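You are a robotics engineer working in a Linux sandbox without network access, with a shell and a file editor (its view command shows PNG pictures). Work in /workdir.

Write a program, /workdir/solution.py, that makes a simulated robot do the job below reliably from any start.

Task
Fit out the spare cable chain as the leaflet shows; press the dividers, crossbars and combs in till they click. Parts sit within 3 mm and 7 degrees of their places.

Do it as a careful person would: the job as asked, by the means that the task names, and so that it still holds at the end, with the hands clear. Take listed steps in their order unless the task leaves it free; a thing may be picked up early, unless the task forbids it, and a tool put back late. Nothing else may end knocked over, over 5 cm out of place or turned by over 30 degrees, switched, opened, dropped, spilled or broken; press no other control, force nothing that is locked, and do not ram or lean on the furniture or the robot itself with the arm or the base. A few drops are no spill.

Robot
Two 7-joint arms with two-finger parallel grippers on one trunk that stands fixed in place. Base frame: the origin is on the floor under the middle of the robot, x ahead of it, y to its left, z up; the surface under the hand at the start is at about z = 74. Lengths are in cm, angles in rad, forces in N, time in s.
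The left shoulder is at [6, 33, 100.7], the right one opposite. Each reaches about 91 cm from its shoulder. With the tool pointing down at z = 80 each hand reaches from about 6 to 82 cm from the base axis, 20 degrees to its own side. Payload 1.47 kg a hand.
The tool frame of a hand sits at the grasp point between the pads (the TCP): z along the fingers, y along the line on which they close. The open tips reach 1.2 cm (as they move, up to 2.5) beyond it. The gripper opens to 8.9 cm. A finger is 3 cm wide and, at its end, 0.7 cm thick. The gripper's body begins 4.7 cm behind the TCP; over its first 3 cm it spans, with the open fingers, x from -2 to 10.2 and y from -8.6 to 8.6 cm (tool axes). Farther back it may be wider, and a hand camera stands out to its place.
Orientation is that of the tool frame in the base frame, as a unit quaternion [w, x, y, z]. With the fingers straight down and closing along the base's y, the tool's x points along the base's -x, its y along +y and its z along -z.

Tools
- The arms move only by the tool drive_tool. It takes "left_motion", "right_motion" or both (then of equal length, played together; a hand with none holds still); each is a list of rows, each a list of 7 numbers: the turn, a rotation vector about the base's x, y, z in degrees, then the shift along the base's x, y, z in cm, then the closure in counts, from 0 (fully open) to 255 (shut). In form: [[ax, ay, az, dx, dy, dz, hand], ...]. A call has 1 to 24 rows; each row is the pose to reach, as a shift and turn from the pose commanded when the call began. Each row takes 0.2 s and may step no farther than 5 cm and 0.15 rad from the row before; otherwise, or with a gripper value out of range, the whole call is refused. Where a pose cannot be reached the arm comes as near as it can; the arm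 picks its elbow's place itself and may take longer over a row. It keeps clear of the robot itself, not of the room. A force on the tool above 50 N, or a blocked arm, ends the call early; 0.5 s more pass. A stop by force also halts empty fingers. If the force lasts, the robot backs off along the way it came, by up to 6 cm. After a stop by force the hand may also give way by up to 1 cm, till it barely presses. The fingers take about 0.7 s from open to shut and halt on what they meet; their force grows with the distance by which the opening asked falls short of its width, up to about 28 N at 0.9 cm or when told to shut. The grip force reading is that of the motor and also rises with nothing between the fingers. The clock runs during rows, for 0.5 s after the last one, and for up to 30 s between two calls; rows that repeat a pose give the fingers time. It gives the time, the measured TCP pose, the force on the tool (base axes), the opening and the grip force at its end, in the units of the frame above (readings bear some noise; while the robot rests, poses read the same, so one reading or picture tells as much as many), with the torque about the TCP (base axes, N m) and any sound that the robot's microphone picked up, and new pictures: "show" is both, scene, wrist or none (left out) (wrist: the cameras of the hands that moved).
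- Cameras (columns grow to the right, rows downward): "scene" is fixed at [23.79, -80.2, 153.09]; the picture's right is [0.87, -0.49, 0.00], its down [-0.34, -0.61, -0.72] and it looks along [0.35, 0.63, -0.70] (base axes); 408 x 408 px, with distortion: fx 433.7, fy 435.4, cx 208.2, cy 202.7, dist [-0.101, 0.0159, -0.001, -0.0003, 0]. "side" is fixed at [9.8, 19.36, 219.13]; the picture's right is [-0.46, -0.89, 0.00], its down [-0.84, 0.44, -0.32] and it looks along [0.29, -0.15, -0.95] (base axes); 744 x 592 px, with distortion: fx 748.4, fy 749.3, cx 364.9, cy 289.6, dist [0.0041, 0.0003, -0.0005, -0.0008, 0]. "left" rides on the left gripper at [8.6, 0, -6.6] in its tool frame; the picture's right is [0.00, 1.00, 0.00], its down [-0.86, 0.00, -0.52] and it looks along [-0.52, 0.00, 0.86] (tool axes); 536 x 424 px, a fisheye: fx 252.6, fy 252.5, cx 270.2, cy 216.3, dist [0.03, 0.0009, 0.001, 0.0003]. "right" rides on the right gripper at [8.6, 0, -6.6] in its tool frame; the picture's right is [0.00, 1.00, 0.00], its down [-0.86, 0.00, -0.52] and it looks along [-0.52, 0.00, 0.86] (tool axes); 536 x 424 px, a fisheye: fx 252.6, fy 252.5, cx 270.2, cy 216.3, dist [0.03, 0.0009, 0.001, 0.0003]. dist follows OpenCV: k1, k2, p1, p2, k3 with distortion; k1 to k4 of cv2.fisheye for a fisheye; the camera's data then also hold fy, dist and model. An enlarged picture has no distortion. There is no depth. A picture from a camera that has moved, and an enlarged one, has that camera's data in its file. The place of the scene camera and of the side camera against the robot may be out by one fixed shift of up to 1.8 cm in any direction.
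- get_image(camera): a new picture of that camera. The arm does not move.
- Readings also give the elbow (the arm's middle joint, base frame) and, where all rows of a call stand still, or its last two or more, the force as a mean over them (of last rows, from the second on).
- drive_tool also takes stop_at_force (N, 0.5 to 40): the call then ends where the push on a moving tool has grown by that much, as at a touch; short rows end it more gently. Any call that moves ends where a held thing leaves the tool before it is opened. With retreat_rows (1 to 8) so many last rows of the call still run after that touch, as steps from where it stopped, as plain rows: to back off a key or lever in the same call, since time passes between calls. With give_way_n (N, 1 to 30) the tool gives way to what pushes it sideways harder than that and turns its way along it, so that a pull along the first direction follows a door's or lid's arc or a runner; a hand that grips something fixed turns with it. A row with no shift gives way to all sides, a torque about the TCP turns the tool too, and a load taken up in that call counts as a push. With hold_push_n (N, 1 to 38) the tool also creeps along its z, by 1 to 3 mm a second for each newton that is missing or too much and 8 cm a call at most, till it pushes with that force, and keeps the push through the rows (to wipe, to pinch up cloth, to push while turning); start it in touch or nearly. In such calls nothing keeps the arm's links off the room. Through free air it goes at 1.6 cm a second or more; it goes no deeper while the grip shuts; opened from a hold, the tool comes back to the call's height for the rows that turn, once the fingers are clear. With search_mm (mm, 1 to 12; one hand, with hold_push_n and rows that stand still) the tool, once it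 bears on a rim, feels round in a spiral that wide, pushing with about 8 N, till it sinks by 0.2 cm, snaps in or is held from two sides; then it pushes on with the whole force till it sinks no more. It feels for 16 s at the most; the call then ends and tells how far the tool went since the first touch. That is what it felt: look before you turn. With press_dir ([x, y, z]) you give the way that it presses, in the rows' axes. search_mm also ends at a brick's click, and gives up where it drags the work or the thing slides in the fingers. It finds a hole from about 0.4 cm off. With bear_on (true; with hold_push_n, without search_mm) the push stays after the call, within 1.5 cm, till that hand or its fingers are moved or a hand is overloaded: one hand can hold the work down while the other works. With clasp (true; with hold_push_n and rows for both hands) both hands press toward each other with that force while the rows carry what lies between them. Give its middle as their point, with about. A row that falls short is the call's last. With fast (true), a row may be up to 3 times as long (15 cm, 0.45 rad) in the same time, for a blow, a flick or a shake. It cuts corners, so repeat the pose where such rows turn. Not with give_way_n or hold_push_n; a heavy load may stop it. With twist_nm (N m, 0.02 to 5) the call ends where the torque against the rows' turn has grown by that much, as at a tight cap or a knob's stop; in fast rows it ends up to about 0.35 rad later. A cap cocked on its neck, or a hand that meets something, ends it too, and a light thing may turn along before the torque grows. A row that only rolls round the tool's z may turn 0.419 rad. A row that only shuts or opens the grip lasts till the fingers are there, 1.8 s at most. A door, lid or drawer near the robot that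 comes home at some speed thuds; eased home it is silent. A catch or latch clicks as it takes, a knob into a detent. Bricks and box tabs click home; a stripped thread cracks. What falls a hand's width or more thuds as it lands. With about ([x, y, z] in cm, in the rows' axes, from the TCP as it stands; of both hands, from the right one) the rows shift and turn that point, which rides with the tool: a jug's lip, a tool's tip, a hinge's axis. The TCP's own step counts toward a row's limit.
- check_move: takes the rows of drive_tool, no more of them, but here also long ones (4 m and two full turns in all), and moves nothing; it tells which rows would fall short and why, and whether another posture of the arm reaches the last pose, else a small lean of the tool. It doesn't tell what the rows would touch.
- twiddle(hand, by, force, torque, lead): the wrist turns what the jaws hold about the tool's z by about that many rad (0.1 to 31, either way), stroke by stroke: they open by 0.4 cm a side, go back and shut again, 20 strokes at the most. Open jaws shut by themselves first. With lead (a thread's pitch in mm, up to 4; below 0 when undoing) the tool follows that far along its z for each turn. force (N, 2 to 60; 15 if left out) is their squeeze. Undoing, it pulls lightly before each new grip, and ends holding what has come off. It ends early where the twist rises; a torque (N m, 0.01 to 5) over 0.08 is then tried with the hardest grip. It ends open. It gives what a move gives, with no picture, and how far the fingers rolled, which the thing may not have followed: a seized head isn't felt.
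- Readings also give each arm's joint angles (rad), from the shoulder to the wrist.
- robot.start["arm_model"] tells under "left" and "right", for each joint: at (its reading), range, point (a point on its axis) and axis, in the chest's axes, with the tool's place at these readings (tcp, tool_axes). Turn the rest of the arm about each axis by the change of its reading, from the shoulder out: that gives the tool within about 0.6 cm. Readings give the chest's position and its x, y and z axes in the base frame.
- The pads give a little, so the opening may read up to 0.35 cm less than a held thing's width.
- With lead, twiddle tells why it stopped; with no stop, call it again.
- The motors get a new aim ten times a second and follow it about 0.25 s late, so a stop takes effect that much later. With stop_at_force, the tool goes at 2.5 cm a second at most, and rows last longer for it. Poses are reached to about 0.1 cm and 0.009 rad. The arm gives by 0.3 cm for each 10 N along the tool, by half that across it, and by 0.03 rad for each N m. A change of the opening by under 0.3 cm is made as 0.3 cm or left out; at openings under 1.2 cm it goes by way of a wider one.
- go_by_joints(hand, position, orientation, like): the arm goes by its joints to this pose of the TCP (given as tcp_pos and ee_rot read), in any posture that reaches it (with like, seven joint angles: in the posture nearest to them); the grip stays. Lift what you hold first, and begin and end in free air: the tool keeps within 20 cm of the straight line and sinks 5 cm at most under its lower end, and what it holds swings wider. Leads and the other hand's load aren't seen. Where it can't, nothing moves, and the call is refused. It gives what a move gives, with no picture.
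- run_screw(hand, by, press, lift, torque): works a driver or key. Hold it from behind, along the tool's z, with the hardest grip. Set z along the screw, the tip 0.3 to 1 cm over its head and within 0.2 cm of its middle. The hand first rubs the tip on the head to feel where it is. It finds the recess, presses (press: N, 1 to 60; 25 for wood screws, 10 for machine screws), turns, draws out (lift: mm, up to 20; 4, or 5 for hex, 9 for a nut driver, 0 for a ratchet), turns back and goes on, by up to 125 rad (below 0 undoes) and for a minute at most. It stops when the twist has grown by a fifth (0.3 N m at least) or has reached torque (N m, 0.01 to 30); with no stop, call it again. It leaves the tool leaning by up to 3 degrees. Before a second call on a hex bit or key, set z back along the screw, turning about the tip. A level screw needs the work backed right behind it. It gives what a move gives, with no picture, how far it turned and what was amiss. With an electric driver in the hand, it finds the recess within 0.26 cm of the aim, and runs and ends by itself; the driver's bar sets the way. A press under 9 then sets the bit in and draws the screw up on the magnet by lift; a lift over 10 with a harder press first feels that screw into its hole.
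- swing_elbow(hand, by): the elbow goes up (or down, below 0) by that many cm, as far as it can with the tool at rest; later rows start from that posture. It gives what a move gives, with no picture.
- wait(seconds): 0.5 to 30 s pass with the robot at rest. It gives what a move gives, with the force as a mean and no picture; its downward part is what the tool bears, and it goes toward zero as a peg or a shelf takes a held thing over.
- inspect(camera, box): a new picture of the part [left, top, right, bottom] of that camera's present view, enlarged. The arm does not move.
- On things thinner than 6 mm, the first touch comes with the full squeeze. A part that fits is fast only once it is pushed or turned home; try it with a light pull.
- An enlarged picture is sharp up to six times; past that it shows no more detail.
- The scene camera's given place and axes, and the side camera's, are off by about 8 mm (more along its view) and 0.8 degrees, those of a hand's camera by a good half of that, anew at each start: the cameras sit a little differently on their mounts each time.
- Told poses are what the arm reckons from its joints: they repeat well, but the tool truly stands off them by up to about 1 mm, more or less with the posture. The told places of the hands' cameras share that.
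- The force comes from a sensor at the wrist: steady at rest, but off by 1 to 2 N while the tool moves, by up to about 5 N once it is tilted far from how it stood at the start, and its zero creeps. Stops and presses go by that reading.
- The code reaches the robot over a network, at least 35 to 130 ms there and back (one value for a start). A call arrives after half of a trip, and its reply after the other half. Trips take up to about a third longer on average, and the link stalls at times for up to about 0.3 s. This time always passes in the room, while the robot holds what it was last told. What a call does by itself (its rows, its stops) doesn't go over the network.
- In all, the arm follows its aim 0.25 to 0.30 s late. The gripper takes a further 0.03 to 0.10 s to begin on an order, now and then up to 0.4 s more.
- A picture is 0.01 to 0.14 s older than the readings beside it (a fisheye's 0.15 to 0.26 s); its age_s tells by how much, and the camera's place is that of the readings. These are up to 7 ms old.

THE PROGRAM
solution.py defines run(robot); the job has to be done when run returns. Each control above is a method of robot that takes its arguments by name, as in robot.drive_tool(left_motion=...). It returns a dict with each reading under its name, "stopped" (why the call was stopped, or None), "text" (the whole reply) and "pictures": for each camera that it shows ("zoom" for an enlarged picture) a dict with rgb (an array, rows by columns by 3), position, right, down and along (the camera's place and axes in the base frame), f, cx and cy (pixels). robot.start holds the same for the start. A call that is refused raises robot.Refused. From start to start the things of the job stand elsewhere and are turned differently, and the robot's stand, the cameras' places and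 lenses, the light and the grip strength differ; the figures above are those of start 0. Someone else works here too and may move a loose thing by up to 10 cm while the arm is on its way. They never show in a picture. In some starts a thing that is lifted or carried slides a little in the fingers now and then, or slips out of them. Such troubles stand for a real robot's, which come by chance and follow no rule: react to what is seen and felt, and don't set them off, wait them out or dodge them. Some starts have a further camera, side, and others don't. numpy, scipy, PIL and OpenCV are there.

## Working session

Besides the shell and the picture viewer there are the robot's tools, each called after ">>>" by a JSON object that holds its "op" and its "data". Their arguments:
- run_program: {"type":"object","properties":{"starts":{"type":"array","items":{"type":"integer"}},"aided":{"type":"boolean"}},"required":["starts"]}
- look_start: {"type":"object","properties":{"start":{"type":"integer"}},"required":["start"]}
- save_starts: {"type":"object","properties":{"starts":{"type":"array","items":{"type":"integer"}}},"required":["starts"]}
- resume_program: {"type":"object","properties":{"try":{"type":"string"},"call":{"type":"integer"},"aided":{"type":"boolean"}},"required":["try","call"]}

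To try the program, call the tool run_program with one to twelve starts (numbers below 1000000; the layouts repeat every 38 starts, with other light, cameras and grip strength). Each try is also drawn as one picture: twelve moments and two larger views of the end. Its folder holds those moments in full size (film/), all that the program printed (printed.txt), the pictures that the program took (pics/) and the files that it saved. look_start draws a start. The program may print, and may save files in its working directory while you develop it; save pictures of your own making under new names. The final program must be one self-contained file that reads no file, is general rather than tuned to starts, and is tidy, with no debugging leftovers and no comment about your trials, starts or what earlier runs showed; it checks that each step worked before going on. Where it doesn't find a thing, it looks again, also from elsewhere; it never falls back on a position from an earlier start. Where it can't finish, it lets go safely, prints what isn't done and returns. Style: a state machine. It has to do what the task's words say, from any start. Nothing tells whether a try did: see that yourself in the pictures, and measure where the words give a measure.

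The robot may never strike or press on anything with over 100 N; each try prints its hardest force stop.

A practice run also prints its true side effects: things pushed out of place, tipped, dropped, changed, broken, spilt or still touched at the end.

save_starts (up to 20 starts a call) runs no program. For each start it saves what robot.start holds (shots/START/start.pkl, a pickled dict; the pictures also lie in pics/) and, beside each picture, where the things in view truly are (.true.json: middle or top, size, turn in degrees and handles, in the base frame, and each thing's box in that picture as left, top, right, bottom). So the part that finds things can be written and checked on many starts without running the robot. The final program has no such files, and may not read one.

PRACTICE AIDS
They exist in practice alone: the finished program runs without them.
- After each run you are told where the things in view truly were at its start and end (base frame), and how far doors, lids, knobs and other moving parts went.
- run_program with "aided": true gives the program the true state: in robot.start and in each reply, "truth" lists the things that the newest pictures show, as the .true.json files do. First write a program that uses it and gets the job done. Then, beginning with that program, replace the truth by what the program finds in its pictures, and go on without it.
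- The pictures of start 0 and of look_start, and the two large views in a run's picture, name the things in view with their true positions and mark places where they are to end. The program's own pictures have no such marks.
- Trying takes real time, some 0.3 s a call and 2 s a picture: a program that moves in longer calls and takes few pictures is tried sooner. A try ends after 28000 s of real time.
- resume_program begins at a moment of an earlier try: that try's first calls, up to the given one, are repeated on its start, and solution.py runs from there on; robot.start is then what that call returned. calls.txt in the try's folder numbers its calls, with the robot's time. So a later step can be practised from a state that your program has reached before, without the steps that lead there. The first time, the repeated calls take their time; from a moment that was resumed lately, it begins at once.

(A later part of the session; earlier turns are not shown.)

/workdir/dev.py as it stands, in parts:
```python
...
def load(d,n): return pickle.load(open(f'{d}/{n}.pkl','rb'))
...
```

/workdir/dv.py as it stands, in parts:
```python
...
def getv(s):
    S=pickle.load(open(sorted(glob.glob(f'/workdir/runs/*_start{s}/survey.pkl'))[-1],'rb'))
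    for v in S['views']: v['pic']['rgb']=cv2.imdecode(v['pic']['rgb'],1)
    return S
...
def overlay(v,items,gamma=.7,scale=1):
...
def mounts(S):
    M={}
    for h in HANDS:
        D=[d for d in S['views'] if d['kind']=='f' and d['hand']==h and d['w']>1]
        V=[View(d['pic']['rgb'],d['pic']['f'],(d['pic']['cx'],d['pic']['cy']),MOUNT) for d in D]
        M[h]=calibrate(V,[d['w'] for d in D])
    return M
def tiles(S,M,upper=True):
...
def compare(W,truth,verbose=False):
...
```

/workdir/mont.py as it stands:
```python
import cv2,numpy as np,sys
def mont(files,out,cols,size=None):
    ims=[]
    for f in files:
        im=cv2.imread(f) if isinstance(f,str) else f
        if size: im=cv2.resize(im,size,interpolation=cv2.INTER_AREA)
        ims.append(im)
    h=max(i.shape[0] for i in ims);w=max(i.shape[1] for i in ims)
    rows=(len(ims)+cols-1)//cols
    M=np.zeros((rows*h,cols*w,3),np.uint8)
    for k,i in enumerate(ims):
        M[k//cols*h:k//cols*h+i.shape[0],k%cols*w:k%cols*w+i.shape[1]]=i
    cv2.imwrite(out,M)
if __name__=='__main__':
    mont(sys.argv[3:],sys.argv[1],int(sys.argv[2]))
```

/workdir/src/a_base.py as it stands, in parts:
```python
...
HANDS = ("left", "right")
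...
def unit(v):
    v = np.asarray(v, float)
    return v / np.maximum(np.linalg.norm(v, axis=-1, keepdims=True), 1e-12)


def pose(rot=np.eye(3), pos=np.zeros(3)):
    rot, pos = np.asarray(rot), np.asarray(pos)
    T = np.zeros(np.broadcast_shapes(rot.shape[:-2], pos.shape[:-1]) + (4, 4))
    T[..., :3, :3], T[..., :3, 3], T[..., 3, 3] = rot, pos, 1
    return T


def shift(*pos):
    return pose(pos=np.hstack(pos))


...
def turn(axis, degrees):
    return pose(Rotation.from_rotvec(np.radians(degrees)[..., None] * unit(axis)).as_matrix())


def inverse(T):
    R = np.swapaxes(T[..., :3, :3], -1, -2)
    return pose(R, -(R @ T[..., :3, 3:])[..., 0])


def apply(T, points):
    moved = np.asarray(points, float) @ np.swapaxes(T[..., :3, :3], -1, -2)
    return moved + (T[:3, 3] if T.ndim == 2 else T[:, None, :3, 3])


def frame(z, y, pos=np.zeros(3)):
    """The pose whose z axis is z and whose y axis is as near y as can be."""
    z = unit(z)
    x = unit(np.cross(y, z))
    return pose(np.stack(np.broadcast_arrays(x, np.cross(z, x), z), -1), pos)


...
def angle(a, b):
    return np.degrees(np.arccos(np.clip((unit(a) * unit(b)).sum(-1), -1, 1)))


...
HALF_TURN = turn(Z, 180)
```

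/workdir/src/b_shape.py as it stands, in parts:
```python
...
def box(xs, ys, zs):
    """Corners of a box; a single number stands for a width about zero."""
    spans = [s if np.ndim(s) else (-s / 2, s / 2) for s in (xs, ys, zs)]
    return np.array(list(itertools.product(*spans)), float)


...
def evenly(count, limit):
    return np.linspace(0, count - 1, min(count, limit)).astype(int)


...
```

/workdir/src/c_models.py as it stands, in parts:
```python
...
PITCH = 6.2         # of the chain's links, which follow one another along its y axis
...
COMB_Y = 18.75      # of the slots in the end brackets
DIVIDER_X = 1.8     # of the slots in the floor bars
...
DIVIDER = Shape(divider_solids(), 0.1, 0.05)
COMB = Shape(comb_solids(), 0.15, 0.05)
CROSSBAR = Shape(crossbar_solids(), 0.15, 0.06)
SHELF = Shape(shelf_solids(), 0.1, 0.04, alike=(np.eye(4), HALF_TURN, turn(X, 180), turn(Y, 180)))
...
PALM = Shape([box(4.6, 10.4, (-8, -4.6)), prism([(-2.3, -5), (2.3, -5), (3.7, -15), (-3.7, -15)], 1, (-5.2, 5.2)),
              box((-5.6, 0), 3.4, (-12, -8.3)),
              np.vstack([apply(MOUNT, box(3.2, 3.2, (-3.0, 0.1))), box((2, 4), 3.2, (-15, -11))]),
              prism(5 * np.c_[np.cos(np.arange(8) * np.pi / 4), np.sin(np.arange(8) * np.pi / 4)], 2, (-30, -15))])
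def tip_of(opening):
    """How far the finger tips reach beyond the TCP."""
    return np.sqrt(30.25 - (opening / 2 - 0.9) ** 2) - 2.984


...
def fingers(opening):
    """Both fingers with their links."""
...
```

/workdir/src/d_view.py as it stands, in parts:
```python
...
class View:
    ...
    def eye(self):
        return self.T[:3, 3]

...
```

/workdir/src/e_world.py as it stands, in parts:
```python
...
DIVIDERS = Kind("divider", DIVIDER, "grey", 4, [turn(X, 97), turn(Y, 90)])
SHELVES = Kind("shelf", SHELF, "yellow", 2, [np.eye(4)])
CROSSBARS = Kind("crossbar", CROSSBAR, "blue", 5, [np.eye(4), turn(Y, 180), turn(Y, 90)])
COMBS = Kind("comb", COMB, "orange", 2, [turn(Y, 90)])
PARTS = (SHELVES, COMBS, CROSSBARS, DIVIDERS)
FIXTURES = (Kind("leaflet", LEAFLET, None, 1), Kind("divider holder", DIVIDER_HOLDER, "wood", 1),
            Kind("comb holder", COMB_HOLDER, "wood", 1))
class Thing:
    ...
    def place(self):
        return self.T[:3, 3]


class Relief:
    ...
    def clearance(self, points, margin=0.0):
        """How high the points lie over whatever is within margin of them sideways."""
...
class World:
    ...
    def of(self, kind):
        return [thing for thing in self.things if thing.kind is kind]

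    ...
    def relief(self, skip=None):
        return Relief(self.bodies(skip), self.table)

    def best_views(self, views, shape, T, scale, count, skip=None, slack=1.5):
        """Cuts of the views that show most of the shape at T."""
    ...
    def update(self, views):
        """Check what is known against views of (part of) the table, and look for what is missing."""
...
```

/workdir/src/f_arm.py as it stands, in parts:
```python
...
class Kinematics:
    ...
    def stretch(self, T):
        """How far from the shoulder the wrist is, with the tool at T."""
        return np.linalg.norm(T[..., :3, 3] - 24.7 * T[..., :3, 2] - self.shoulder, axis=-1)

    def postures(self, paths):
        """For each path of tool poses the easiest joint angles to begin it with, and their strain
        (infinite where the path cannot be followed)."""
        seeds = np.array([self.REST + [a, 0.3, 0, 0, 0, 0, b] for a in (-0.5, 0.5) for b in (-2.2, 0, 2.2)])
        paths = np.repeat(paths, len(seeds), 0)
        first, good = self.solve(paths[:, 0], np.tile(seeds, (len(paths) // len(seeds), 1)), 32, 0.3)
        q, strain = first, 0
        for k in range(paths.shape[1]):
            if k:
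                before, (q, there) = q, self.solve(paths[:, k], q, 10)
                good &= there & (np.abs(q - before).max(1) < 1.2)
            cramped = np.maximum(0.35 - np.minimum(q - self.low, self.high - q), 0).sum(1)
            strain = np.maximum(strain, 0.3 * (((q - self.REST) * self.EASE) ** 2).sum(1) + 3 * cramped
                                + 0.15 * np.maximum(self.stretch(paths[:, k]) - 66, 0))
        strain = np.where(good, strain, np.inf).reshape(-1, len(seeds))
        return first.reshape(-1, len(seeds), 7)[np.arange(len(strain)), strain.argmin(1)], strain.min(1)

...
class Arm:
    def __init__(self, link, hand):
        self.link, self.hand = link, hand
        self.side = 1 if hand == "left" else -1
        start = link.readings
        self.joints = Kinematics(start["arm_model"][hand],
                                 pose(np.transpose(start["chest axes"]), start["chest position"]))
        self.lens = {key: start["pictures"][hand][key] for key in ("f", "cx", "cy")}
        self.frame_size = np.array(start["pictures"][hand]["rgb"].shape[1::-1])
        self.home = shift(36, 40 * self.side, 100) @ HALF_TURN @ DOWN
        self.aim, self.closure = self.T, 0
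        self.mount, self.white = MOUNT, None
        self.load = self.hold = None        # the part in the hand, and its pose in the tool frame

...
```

```bash
cd /workdir && python - <<'E'
s=open('src/f_arm.py').read()
s=s.replace('''        """How far from the shoulder the wrist is, with the tool at T."""
        return np.linalg.norm(T[..., :3, 3] - 24.7 * T[..., :3, 2] - self.shoulder, axis=-1)
''','''        """How far from the shoulder the wrist has to be at least, with the tool at T."""
        line = T[..., :3, 3] - self.shoulder
        along = (line * T[..., :3, 2]).sum(-1)
        return np.hypot(along - 24.7, np.linalg.norm(np.cross(line, T[..., :3, 2]), axis=-1) - 7.6)
''').replace("+ 0.15 * np.maximum(self.stretch(paths[:, k]) - 66, 0))","+ 0.1 * np.maximum(self.stretch(paths[:, k]) - self.SPAN + 4, 0) ** 2)")
s=s.replace("    YIELD =","    SPAN = 64.4                                               # from shoulder to wrist, at the most\n    YIELD =")
s=s.replace("good &= there & (np.abs(q - before).max(1) < 1.2)\n","good &= there & (np.abs(q - before).max(1) < 1.2)\n            good &= self.stretch(paths[:, k]) < self.SPAN\n")
s=s.replace("self.load = self.hold = None        # the part in the hand, and its pose in the tool frame","self.load = self.hold = self.pinch = None   # the part in the hand, its pose in the tool frame, and how it is held")
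open('src/f_arm.py','w').write(s)
E
cat > src/g_plan.py <<'E'


# ---------------------------------------------------------------------------
# Planning grasps. A grasp is the pose of the tool in the part's frame.
# ---------------------------------------------------------------------------
SAFE = 15.0         # over the table the tool may swing about
HOVER = 9.0         # how far before a grasp the hand stops to look


class Pinch:
    """A way to close the jaws on a part: along one of its axes, between low and high, with the
    pads on the patches (boxes that are flat across that axis)."""

    def __init__(self, shape, axis, low, high, patches_, step, cost=0.0):
        self.shape, self.axis, self.step, self.cost = shape, np.eye(3)[axis], step, cost
        self.width, self.middle = high - low, (low + high) / 2
        grids = [np.meshgrid(*[np.linspace(a, b, int((b - a) / 0.16) + 1 + (b > a)) for a, b in zip(p.min(0), p.max(0))])
                 for p in patches_]
        self.contacts = np.vstack([np.stack(grid, -1).reshape(-1, 3) for grid in grids]) + self.middle * self.axis
        skin = shape.skin(0.3)
        self.juts = skin[np.abs(skin[:, axis] - self.middle) > self.width / 2 + 0.02]

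    def rate(self, grasps):
        """How deep the pads bite, how widely the contact is spread, and the cost of that."""
        x, _, z = np.moveaxis(apply(inverse(grasps).astype(np.float32), self.contacts), 2, 0)
        depth = tip_of(self.width) - 0.12 - z
        covered = (np.abs(x) < 1.35) & (depth > 0) & (depth < 3.7)
        count = np.maximum(covered.sum(1), 1)
        bite = (depth * covered).max(1)
        spread = np.sqrt(sum((covered * (v - ((v * covered).sum(1) / count)[:, None]) ** 2).sum(1) for v in (x, z)) / count)
        return bite, spread, self.cost + 0.5 / (spread + 0.01) + 0.4 / (np.minimum(bite, 1.2) + 0.01)

    @cached_property
    def grasps(self):
        """All usable grasps of this kind, with their bites, spreads and costs."""
        found = []
        for R in turn(self.axis, np.arange(0, 360, 15.0)) @ frame(np.roll(self.axis, 1), self.axis):
            x, _, z = (self.contacts @ R[:3, :3]).T
            places = []
            for offset in self.step * np.arange(np.ceil((x.min() - 1) / self.step), (x.max() + 1) / self.step):
                top = z[np.abs(x - offset) < 1.35].min(initial=99)
                places += [(offset, self.middle, top + depth - tip_of(self.width))
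                           for depth in (0.36, 0.5, 0.62, 0.75, 0.9, 1.05, 1.25, 1.6, 1.95, 2.3, 2.7)]
            grasps = R @ pose(pos=places)
            bite, spread, cost = self.rate(grasps)
            jx, _, jz = np.moveaxis(apply(inverse(grasps), self.juts), 2, 0)
            good = ~((np.abs(jx) < 1.75) & (jz < tip_of(self.width) + 0.15)).any(1) & (bite > 0.2) & (spread > 0.25)
            good &= apply(inverse(grasps), self.shape.corners)[..., 2].min(1) > -4.2
            found += [(grasps[good] @ flip, bite[good], spread[good], cost[good]) for flip in (np.eye(4), HALF_TURN)]
        return [np.concatenate(column) for column in zip(*found)]


def both_ends(make):
    return [make(1), make(-1)]


PINCHES = {
    DIVIDERS: [Pinch(DIVIDER, 0, -1.3, 1.3, [box(0, 0.4, (-1.2, 2.2)), box(0, 1.2, (-1.6, -1.3))], 0.3),
               Pinch(DIVIDER, 1, -0.2, 0.2, [box(2.6, 0, (-1.3, 0.4)),
                                             *both_ends(lambda s: box((s * 0.7, s * 1.3), 0, (0.5, 2.2)))], 0.3),
               Pinch(DIVIDER, 1, -0.6, 0.6, [box(2.6, 0, (-1.6, -1.3))], 0.3, 0.5)],
    SHELVES: [Pinch(SHELF, 0, -1.2, 1.2, [box(0, 3.0, 0.4)], 0.4),
              Pinch(SHELF, 2, -0.2, 0.2, [box(2.4, 3.0, 0)], 0.6, 0.5)],
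    CROSSBARS: [Pinch(CROSSBAR, 0, -1.1, 1.1, [box(0, 11.6, (0, 0.7))], 0.7),
                Pinch(CROSSBAR, 2, 0, 0.7, [box(2.2, 8.4, 0)], 1.0, 0.5)],
    COMBS: [Pinch(COMB, 0, -0.6, 0.6, [box(0, 8.8, (-1.3, -0.1)),
                                       *[box(0, (y - 0.1, y + 0.1), (0.1, 1.9)) for y in 1.3 * np.arange(-3, 4)]], 0.45),
            Pinch(COMB, 2, -1.9, 1.9, [box(0.88, 6.0, 0)], 0.35)],
}
SEATS = {
    DIVIDERS: [shift(x, y, 2.75) @ turn(Z, 90) for y in (PITCH, -PITCH) for x in (DIVIDER_X, -DIVIDER_X)],
    SHELVES: [shift(0, y, 3.35) @ turn(Z, 90) for y in (PITCH, -PITCH)],
    CROSSBARS: [shift(0, k * PITCH, 5.1) @ turn(Z, 90) for k in range(-2, 3)],
    COMBS: [shift(0, y, 2.45) @ turn(Z, 90) for y in (COMB_Y, -COMB_Y)],
}
# The pinch by which a part is set in, and the most lean, the most offset and the least bite for that.
SETTING = {DIVIDERS: (1, 32, 0.5, 1.6), SHELVES: (0, 3, 0.12, 0.15), CROSSBARS: (0, 32, 1.6, 0.4), COMBS: (0, 32, 1.1, 1.4)}


def setting_cost(kind, pinch, grasps, bite, cost, slack=1.0):
    """What it costs to set a part in with these grasps; infinite where it won't do."""
    which, lean, offset, least = SETTING[kind]
    tips = grasps[:, :3, 3] + (tip_of(pinch.width) - bite[:, None] / 2) * grasps[:, :3, 2]
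    off = np.linalg.norm(tips[:, :2], axis=1)
    leaning = np.min([angle(grasps[:, :3, 2], -T[2, :3]) for T in kind.shape.alike], axis=0)
    good = (pinch is PINCHES[kind][which]) & (leaning < lean * slack) & (off < offset * slack) & (bite > least / slack)
    return np.where(good, cost + 0.06 * leaning + 0.8 * off, np.inf)


@lru_cache(maxsize=64)
def probes(opening):
    """Points on the gripper in groups, each with the margins (sideways, down) that it needs."""
    fine, coarse, tip = fingers(opening).skin(0.35), fingers(opening).skin(0.6), tip_of(opening)
    corners = fingers(opening).corners
    return [(corners[corners[:, 2] > tip - 0.45], 0.15, 0.02), (PALM.corners, 1.2, 0.6),
            (fine[fine[:, 2] > tip - 2.0], 0.15, 0.02), (coarse[coarse[:, 2] <= tip - 2.0], 0.3, 0.1),
            (PALM.skin(1.6), 1.2, 0.6)]


def fits_in(relief, poses, opening, room=0.0):
    """At which of the poses the gripper keeps clear of the relief, with that much room to spare sideways."""
    free = np.ones(len(poses), bool)
    for points, sideways, down in probes(round(opening, 1)):
        left = np.flatnonzero(free)
        for k in range(0, len(left), 500):
            some = left[k:k + 500]
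            free[some] = relief.clearance(apply(poses[some], points), sideways + room).min(1) > down
    return free


def back(T, length):
    return T @ shift(0, 0, -length)


def raised(T, height):
    return shift(0, 0, height) @ T


def hands_apart(giver, giver_width, taker, taker_width):
    """The least distance between two grippers while one takes over from the other."""
    least = np.inf
    for a, wide_a, b, wide_b in ((giver, giver_width, taker, taker_width), (taker, taker_width, giver, giver_width)):
        for opening, lengths in ((wide_b, (0,)), (wide_b + 1.0, (0, 1.5, 4))):
            points = np.vstack([group[0] for group in probes(round(opening, 1))[2:]])
            for length in lengths:
                local = apply(inverse(a) @ back(b, length), points)
                local = local[np.linalg.norm(local, axis=1) < 20]
                least = min(least, fingers(round(wide_a, 1)).distance(local).min(), PALM.distance(local).min() - 0.5)
    return least


class Pick:
    def __init__(self, arm, pinch, grasp, opening, q, cost, sequel):
        self.arm, self.pinch, self.grasp, self.opening, self.q = arm, pinch, grasp, opening, q
        self.cost, self.sequel = cost, sequel


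class Planner:
    """Plans for one part, in the world as it stands. seats: the places that are open to it."""

    def __init__(self, world, arms, thing, seats):
        self.world, self.arms, self.thing, self.kind, self.seats = world, arms, thing, thing.kind, seats
        self.relief = world.relief(thing)
        self.height = world.table + SAFE

    def other(self, arm):
        return self.arms[self.arms.index(arm) - 1]

    def over(self, arm, T):
        """The poses at a safe height above T, drawn in a little where the arm is stretched."""
        T = np.array(T)
        inward = unit((arm.joints.shoulder - T[..., :3, 3]) * [1, 1, 0])
        T[..., 2, 3] = np.maximum(T[..., 2, 3], self.height)
        T[..., :3, 3] += inward * np.clip(arm.joints.stretch(T) - arm.joints.SPAN + 3, 0, 5)[..., None]
        return T

    @staticmethod
    def cheapest(arm, paths, costs, batch=20, batches=4):
        """Of the paths that the arm can follow, the (index, cost, first joint angles) of the cheapest."""
        stretch = arm.joints.stretch(paths).max(1)
        guess = costs + np.where(stretch < arm.joints.SPAN, 0.1 * np.maximum(stretch - arm.joints.SPAN + 4, 0) ** 2, np.inf)
        order = np.argsort(guess)[:np.isfinite(guess).sum()]
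        _, first, group, counts = np.unique(np.round(paths[order, 0, :3, :2].reshape(-1, 6) * 6), True, True, True, axis=0)
        order = order[np.sort(first)]
        found = []
        for k in range(0, min(len(order), batch * batches), batch):
            some = order[k:k + batch]
            q, strain = arm.joints.postures(paths[some])
            found += [(j, costs[j] + s, angles) for j, s, angles in zip(some, strain, q) if np.isfinite(s)]
            if found:
                break
        return sorted(found, key=lambda entry: entry[1])

    def settings(self, arm, pinch, grasps, costs):
        """For each grasp the least cost of setting the part in with it, and the seat's pose for that."""
        best, seats = np.full(len(grasps), np.inf), np.zeros((len(grasps), 4, 4))
        usable = np.flatnonzero(np.isfinite(costs))
        for rank, seat in enumerate(self.seats if len(usable) else ()):
            for T in seat @ self.kind.shape.alike:
                tools = self.world.chain @ T @ grasps[usable]
                lifted = raised(tools, 2.0 * (self.kind is SHELVES))
                free = (tools[:, 2, 2] < -0.5) & (arm.joints.stretch(tools) < arm.joints.SPAN)
                for opening in (pinch.width, pinch.width + 0.6):
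                    free[free] = fits_in(self.relief, lifted[free], opening)
                if not free.any():
                    continue
                tools = tools[free]
                _, first, group = np.unique(np.round(tools[:, :3, :2].reshape(-1, 6) * 20), True, True, axis=0)
                paths = np.stack([self.over(arm, tools[first]), tools[first]], 1)
                total = costs[usable[free]] + arm.joints.postures(paths)[1][group.ravel()] + 0.02 * rank
                better = usable[free][total < best[usable[free]]]
                best[better], seats[better] = total[total < best[usable[free]]], T
            if np.isfinite(best).any() and self.kind is DIVIDERS and best.min() < 2:
                break
        return best, seats

    @lru_cache(maxsize=2)
    def takings(self, arm):
        """The pinch, and a choice of grasps with their costs, by which the arm could set the part in."""
        pinch = PINCHES[self.kind][SETTING[self.kind][0]]
        grasps, bite, _, cost = pinch.grasps
        costs, _ = self.settings(arm, pinch, grasps, setting_cost(self.kind, pinch, grasps, bite, cost))
        order = np.argsort(costs)[:np.isfinite(costs).sum()]
        return pinch, grasps[order], costs[order]

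    def passings(self, arm, pinch, grasps):
        """For each grasp the cost of passing the part on to the other arm, as far as a quick test tells,
        for each of the other's takings."""
        theirs, takings, costs = self.takings(self.other(arm))
        corners = fingers(round(pinch.width + 0.5, 1)).corners
        corners = np.vstack([corners[corners[:, 2] > tip_of(pinch.width) - 5], PALM.corners[16:32]])
        table = np.full((len(grasps), min(len(takings), 30)), np.inf)
        chosen = evenly(len(takings), 30) if len(takings) > 60 else np.arange(table.shape[1])
        for column, k in enumerate(chosen):
            open_angle = np.flatnonzero(grasps[:, :3, 2] @ takings[k, :3, 2] < 0.4)
            points = apply(inverse(takings[k]) @ grasps[open_angle], corners).reshape(-1, 3).astype(np.float32)
            distance = fingers(round(theirs.width + 0.5, 1)).distance(points).reshape(-1, len(corners)).min(1)
            table[open_angle, column] = np.where(distance > 0.25, costs[k] + 2 * np.maximum(0.6 - distance, 0), np.inf)
        return table, takings[chosen]

    def meeting(self, arm, grasp, taking):
        """Where the part changes hands: its pose, and the joint angles of giver and taker."""
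        taker = self.other(arm)
        across = unit(grasp[:3, 2] - taking[:3, 2]) * -arm.side
        between = grasp[:3, 2] + taking[:3, 2]
        between = between if np.linalg.norm(between) > 0.2 else -(grasp[:3, 0] + 0.5 * taking[:3, 0])
        own = frame(between - (between @ across) * across, across)
        turns = turn(Y, np.array([180, 160, 140, 120, 200, 100, 70, 40, 0, -40, -80, -120])) @ inverse(own)
        parts = np.concatenate([shift(x, 0, self.height + 3) @ turns for x in (44, 52)])
        giving = np.stack([parts @ grasp, back(parts @ grasp, 7)], 1)
        taken = np.stack([back(parts @ taking, 7), parts @ taking], 1)
        (q_giver, strain_giver), (q_taker, strain_taker) = arm.joints.postures(giving), taker.joints.postures(taken)
        costs = strain_giver + strain_taker
        for tools in (*giving.transpose(1, 0, 2, 3), *taken.transpose(1, 0, 2, 3)):
            costs[~fits_in(self.relief, raised(tools, -2.5), 5.0, 1.0)] = np.inf
        k = costs.argmin()
        return (parts[k], q_giver[k], q_taker[k]) if np.isfinite(costs[k]) else None

    def passing(self, arm, pinch, grasp, least=0.3):
        """How the other arm takes the part over: (cost, its pinch, its grasp, the meeting), or None."""
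        theirs = self.takings(self.other(arm))[0]
        table, takings = self.passings(arm, pinch, grasp[None])
        for k in np.argsort(table[0])[:min(8, np.isfinite(table).sum())]:
            if hands_apart(grasp, pinch.width, takings[k], theirs.width) > least:
                meeting = self.meeting(arm, grasp, takings[k])
                if meeting:
                    return table[0, k], theirs, takings[k], meeting
        return None

    def free_grasps(self, arm, pinch):
        """The grasps that the arm may get at where the part lies, with their openings and costs."""
        grasps, bite, _, cost = pinch.grasps
        tools = self.thing.T @ grasps
        chosen = np.flatnonzero((tools[:, 2, 2] < -0.3) & (arm.joints.stretch(tools) < arm.joints.SPAN))
        for length, opening in ((0, pinch.width + 0.5), (0, pinch.width), (1.5, pinch.width + 0.5), (4, pinch.width + 0.5)):
            chosen = chosen[fits_in(self.relief, back(tools[chosen], length), opening)]
        tools = tools[chosen]
        easy = fits_in(self.relief, tools, pinch.width + 0.8, 0.15)
        roomy = easy & fits_in(self.relief, tools, pinch.width + 1.3, 0.45)
        extra = 0.02 * angle(tools[:, :3, 2], -Z) + 1.0 * ~easy + 0.6 * ~roomy
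        return grasps[chosen], bite[chosen], cost[chosen], extra, pinch.width + 0.5 + 0.3 * easy + 0.5 * roomy

    def picks(self, arm, pinch):
        """The arm's best pick with that pinch for each sequel: set in, pass on, lay aside."""
        grasps, bite, firmness, extra, openings = self.free_grasps(arm, pinch)
        if not len(grasps):
            return
        tools = self.thing.T @ grasps
        paths = np.stack([self.over(arm, back(tools, HOVER)), back(tools, HOVER), tools,
                          self.over(arm, raised(tools, 7))], 1)
        sequels = {"set": lambda: self.settings(arm, pinch, grasps,
                                                setting_cost(self.kind, pinch, grasps, bite, 0 * firmness))[0],
                   "pass": lambda: 1.5 + self.passings(arm, pinch, grasps)[0].min(1, initial=np.inf),
                   "lay": lambda: 7.0 + 0.3 * np.linalg.norm(tools[:, :3, 3] - self.thing.place, axis=1)}
        for sequel, further in sequels.items():
            if sequel != "lay" and not self.seats:
                continue
            for k, cost, q in self.cheapest(arm, paths, firmness + extra + further())[:6]:
                if sequel != "pass" or self.passing(arm, pinch, grasps[k], 0.4):
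                    yield Pick(arm, pinch, grasps[k], openings[k], q, cost, sequel)
                    if sequel == "set" and cost < 4:
                        return
                    break

    def pick(self):
        found = [pick for arm in self.arms for pinch in PINCHES[self.kind] for pick in self.picks(arm, pinch)]
        return min(found, key=lambda pick: pick.cost, default=None)
E
cat >> dv.py <<'E'
class FakeLink:
    def __init__(s): s.readings=pickle.load(open('/workdir/shots/0/start.pkl','rb'))
def fakearms():
    L=FakeLink(); return [Arm(L,h) for h in HANDS]
def loadworld(s):
    ch,th=pickle.load(open(f'/workdir/worlds/{s}.pkl','rb')); W=World(); W.chain=ch; K={k.name:k for k in PARTS+FIXTURES}
    W.things=[Thing(K[n],T) for n,T in th]; return W
E
cat > t3.py <<'E'
exec(open('dv.py').read())
for s in map(int,sys.argv[1:]):
    S=getv(s); V=tiles(S,mounts(S),False); W=World(); W.update(V); print(s,len(W.things),compare(W,S['truth']))
    pickle.dump((W.chain,[(t.kind.name,t.T) for t in W.things]),open(f'worlds/{s}.pkl','wb'))
E
(python t3.py 2 4 7 10 12 19 > o1.txt & python t3.py 20 23 24 25 29 33 > o2.txt; wait; cat o1.txt o2.txt | cut -c1-250)
cat > t4.py <<'E'
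exec(open('dv.py').read())
A=fakearms(); t0=time.time()
if len(sys.argv)==2:
    for k,ps in PINCHES.items(): print(k.name,[len(p.grasps[0]) for p in ps],time.time()-t0)
def inchain(W,t): p=apply(inverse(W.chain),t.place); return abs(p[0])<5.5 and abs(p[1])<21
for s in map(int,sys.argv[1:]):
    W=loadworld(s); print('==',s,W.chain[:2,3].round(1))
    def plan(t,seats):
        t0=time.time(); P=Planner(W,A,t,seats); p=P.pick()
        if p is None or len(sys.argv)==2 or p.sequel=='lay' or p.cost>7: print(' ',t.kind.name,t.place.round(1),'in' if inchain(W,t) else '',p and '%s %s pinch%d cost %.1f gap %.1f tilt %.0f bite %.2f'%(p.arm.hand,p.sequel,PINCHES[t.kind].index(p.pinch),p.cost,p.opening-p.pinch.width,angle((t.T@p.grasp)[:3,2],-Z),p.pinch.rate(p.grasp[None])[0][0]),'%.1fs'%(time.time()-t0))
    for t in sorted([t for t in W.things if t.kind in PARTS and inchain(W,t)],key=lambda t:-t.place[2]):
        plan(t,[]); t.T=shift(0,200,0)@t.T
    for k in (DIVIDERS,SHELVES,CROSSBARS,COMBS):
        for t,seat in zip(W.of(k),SEATS[k]):
            if t.place[1]<100: plan(t,[seat])
            t.T=W.chain@seat
E
python t4.py 0
```

```text
2 16 []
4 16 []
7 16 []
10 16 ['crossbar [72.8 25.  74.7] d0.13 tilt 0/0 sc0.60']
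12 16 ['comb [71.1 18.6 74.8] d0.09 tilt 89/81 sc0.71']
19 16 []
20 16 ['divider [ 70.8 -23.5  74.9] d0.36 tilt 90/90 sc0.59']
23 16 []
24 16 []
25 16 ['divider holder [ 67.1 -39.8  73.9] d0.24 tilt 0/0 sc0.57']
29 16 ['divider [47.6  7.2 74.2] d0.55 tilt 97/98 sc0.71']
33 16 ['leaflet [93.6  3.7 74. ] d0.82 tilt 0/0 sc0.70']
divider [6466, 4100, 4744] 0.08235788345336914
shelf [3996, 3912] 0.10900664329528809
crossbar [5444, 1396] 0.18361663818359375
comb [8152, 7800] 0.29637980461120605
== 0 [61.7 -0. ]
  divider [63.7 -3.3 75.7] in None 0.3s
  divider [ 61.2 -19.2  75.7] in right lay pinch0 cost 8.9 gap 1.3 tilt 7 bite 0.78 0.1s
  divider [ 43.2 -42.5  74.4]  right pass pinch0 cost 4.4 gap 1.3 tilt 7 bite 0.93 1.1s
  divider [ 71.5 -49.   74.4]  right pass pinch0 cost 4.3 gap 1.3 tilt 8 bite 0.78 0.6s
  shelf [ 73.7 -33.8  76.1]  right set pinch0 cost 1.9 gap 1.3 tilt 0 bite 0.38 0.3s
  shelf [ 73.7 -27.3  76.1]  right set pinch0 cost 1.8 gap 1.3 tilt 0 bite 0.38 0.2s
  crossbar [88.9 26.4 74.7]  left pass pinch0 cost 6.5 gap 1.3 tilt 60 bite 2.18 0.5s
  crossbar [44.1 35.5 74.7]  left set pinch0 cost 1.4 gap 1.3 tilt 0 bite 0.63 0.6s
  crossbar [49.  -1.3 74.7]  right set pinch0 cost 1.1 gap 1.3 tilt 0 bite 1.13 0.5s
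  crossbar [35.5 15.5 74.7]  left set pinch0 cost 1.4 gap 1.3 tilt 0 bite 0.63 0.6s
  crossbar [62.3 34.1 74.7]  left set pinch0 cost 1.1 gap 1.3 tilt 0 bite 1.13 0.5s
  comb [78.7 21.8 74.6]  left pass pinch1 cost 7.3 gap 1.3 tilt 15 bite 0.63 1.3s
  comb [71.3 34.7 74.6]  left pass pinch1 cost 4.2 gap 1.3 tilt 0 bite 0.63 2.0s
```

```bash
cd /workdir && (python t4.py 2 4 7 10 12 19 > o1.txt & python t4.py 20 23 24 25 29 33 > o2.txt; wait; cat o1.txt o2.txt | cut -c1-250)
```

```text
== 2 [61.7 15. ]
  comb [62.6 19.2 75.8] in left lay pinch1 cost 9.3 gap 0.8 tilt 0 bite 0.93 0.6s
  divider [58.4  1.5 75.6] in None 0.3s
  divider [80.1 -7.3 74.3]  None 0.0s
  shelf [ 67.4 -14.4  76.2]  right lay pinch0 cost 8.4 gap 1.3 tilt 0 bite 1.13 0.7s
  crossbar [38.6 26.2 74.5]  left pass pinch0 cost 9.5 gap 0.5 tilt 45 bite 0.78 0.6s
== 4 [56.4  5. ]
  divider [ 62.8 -19.2  75.6]  right lay pinch0 cost 11.1 gap 0.8 tilt 24 bite 0.24 0.3s
  crossbar [87.4 30.5 74.7]  None 0.0s
== 7 [56.5 15. ]
  divider [69.3 -8.  75.1]  right pass pinch0 cost 7.8 gap 0.8 tilt 9 bite 0.63 0.8s
  divider [ 76.7 -12.1  75.1]  left lay pinch0 cost 10.4 gap 1.3 tilt 49 bite 1.48 0.6s
  shelf [ 71.1 -13.2  76.1]  right lay pinch0 cost 8.5 gap 1.3 tilt 0 bite 1.13 0.4s
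== 10 [56.5  0.5]
  divider [59.3  0.9 75.4] in None 0.0s
  comb [ 73.4 -16.5  74.6]  right pass pinch1 cost 7.7 gap 0.5 tilt 0 bite 0.24 0.6s
  comb [65.4  6.9 74.8]  None 0.0s
== 12 [61.5  5.1]
  divider [ 61.8 -14.   75.5] in right lay pinch0 cost 8.9 gap 1.3 tilt 7 bite 0.78 0.2s
  divider [ 52.9 -16.7  74.6]  right lay pinch0 cost 9.2 gap 1.3 tilt 13 bite 0.63 0.8s
  divider [53.2 -2.9 74.5]  None 0.0s
  divider [ 62.1 -37.3  75. ]  right lay pinch0 cost 9.3 gap 1.3 tilt 8 bite 0.93 0.3s
== 19 [ 56.5 -10.1]
  comb [ 58.3 -24.   75.8] in right lay pinch1 cost 13.6 gap 0.5 tilt 15 bite 0.24 0.1s
  divider [ 53.6 -16.8  75.6] in None 0.0s
  divider [ 53.6 -29.4  75.5] in None 0.0s
  divider [ 64.2 -51.6  75.4]  right lay pinch0 cost 10.4 gap 1.3 tilt 27 bite 0.50 0.6s
== 20 [61.5 -5. ]
  comb [63.1  9.2 75.7] in left lay pinch1 cost 11.5 gap 0.5 tilt 0 bite 0.50 0.5s
  divider [ 63.2 -21.4  75.5] in right lay pinch0 cost 11.1 gap 0.8 tilt 8 bite 0.38 0.3s
  divider [ 63.9 -31.3  75.3]  right lay pinch0 cost 9.7 gap 1.3 tilt 14 bite 0.78 0.3s
  shelf [ 76.8 -42.8  76. ]  right lay pinch0 cost 8.8 gap 1.3 tilt 15 bite 1.13 0.5s
  crossbar [87.6 25.8 74.6]  None 0.0s
  comb [ 79.  -25.2  74.5]  right pass pinch1 cost 7.8 gap 1.3 tilt 15 bite 0.38 1.1s
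== 23 [56.5  5. ]
  divider [56.3  0.7 75.3] in None 0.0s
  crossbar [65.2 19.8 74.6]  left pass pinch0 cost 8.5 gap 0.5 tilt 60 bite 0.78 0.2s
  comb [67.6 20.7 75.6]  left lay pinch1 cost 10.1 gap 1.3 tilt 38 bite 1.13 0.5s
== 24 [61.6 10. ]
  divider [60.7 -3.  75.6] in None 0.0s
  divider [58.3 -6.8 75.2] in None 0.0s
  shelf [ 61.3 -24.4  76.1]  right lay pinch0 cost 8.4 gap 1.3 tilt 0 bite 1.13 0.6s
  crossbar [85.9 42.7 74.6]  None 0.0s
  comb [ 88.  -25.7  74.5]  None 0.0s
== 25 [61.5 -5. ]
  comb [ 61.9 -25.8  75.6] in right lay pinch1 cost 9.5 gap 1.3 tilt 27 bite 0.63 0.2s
  divider [ 47.7 -10.   74.3]  right lay pinch0 cost 13.3 gap 0.5 tilt 8 bite 0.24 0.1s
  comb [69.7 23.8 74.5]  left lay pinch1 cost 8.7 gap 1.3 tilt 0 bite 0.78 2.5s
== 29 [56.5 10.1]
  divider [53.4 -5.2 75.5] in None 0.0s
  divider [47.6  7.2 74.2]  None 0.0s
  comb [45.4 -1.9 74.7]  left lay pinch1 cost 8.7 gap 1.3 tilt 3 bite 0.93 2.9s
== 33 [61.7  5. ]
  comb [63.8 10.3 75.8] in None 0.0s
  divider [64.1 -0.7 75.7] in right lay pinch0 cost 11.7 gap 0.5 tilt 7 bite 0.24 0.1s
  comb [85.1 36.1 74.6]  None 0.0s
```

```bash
cd /workdir && cat > t5.py <<'E'
exec(open('dv.py').read())
ims=[]
for s,ps in ((2,[(58.4,1.5),(80.1,-7.3)]),(10,[(59.3,.9),(65.4,6.9)]),(12,[(53.2,-2.9)]),(19,[(53.6,-16.8),(53.6,-29.4)]),(23,[(56.3,.7)]),(24,[(60.7,-3),(58.3,-6.8)]),(29,[(53.4,-5.2),(47.6,7.2)]),(33,[(63.8,10.3)]),(25,[(47.7,-10)]),(4,[(87.4,30.5)]),(20,[(87.6,25.8)])):
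    S=getv(s); V=tiles(S,mounts(S),False); W=loadworld(s)
    for p in ps:
        t=min(W.things,key=lambda t:np.linalg.norm(t.place[:2]-p))
        c=W.best_views(V,t.shape,t.T,20,1,t,slack=4.5)[0]; k=380/c.size.max(); im=overlay(c,[(t.shape,t.T)],.7,k)
        cv2.putText(im,'%d z%.2f tilt%.0f roll%.0f'%(s,t.place[2],angle(t.T[:3,2],Z),angle(t.T[:3,0],Z)),(2,14),0,.5,(255,0,255),1); ims.append(im[:380,:380])
mont(ims,'v/a.png',4)
E
python t5.py
```

```text
(no output)
```

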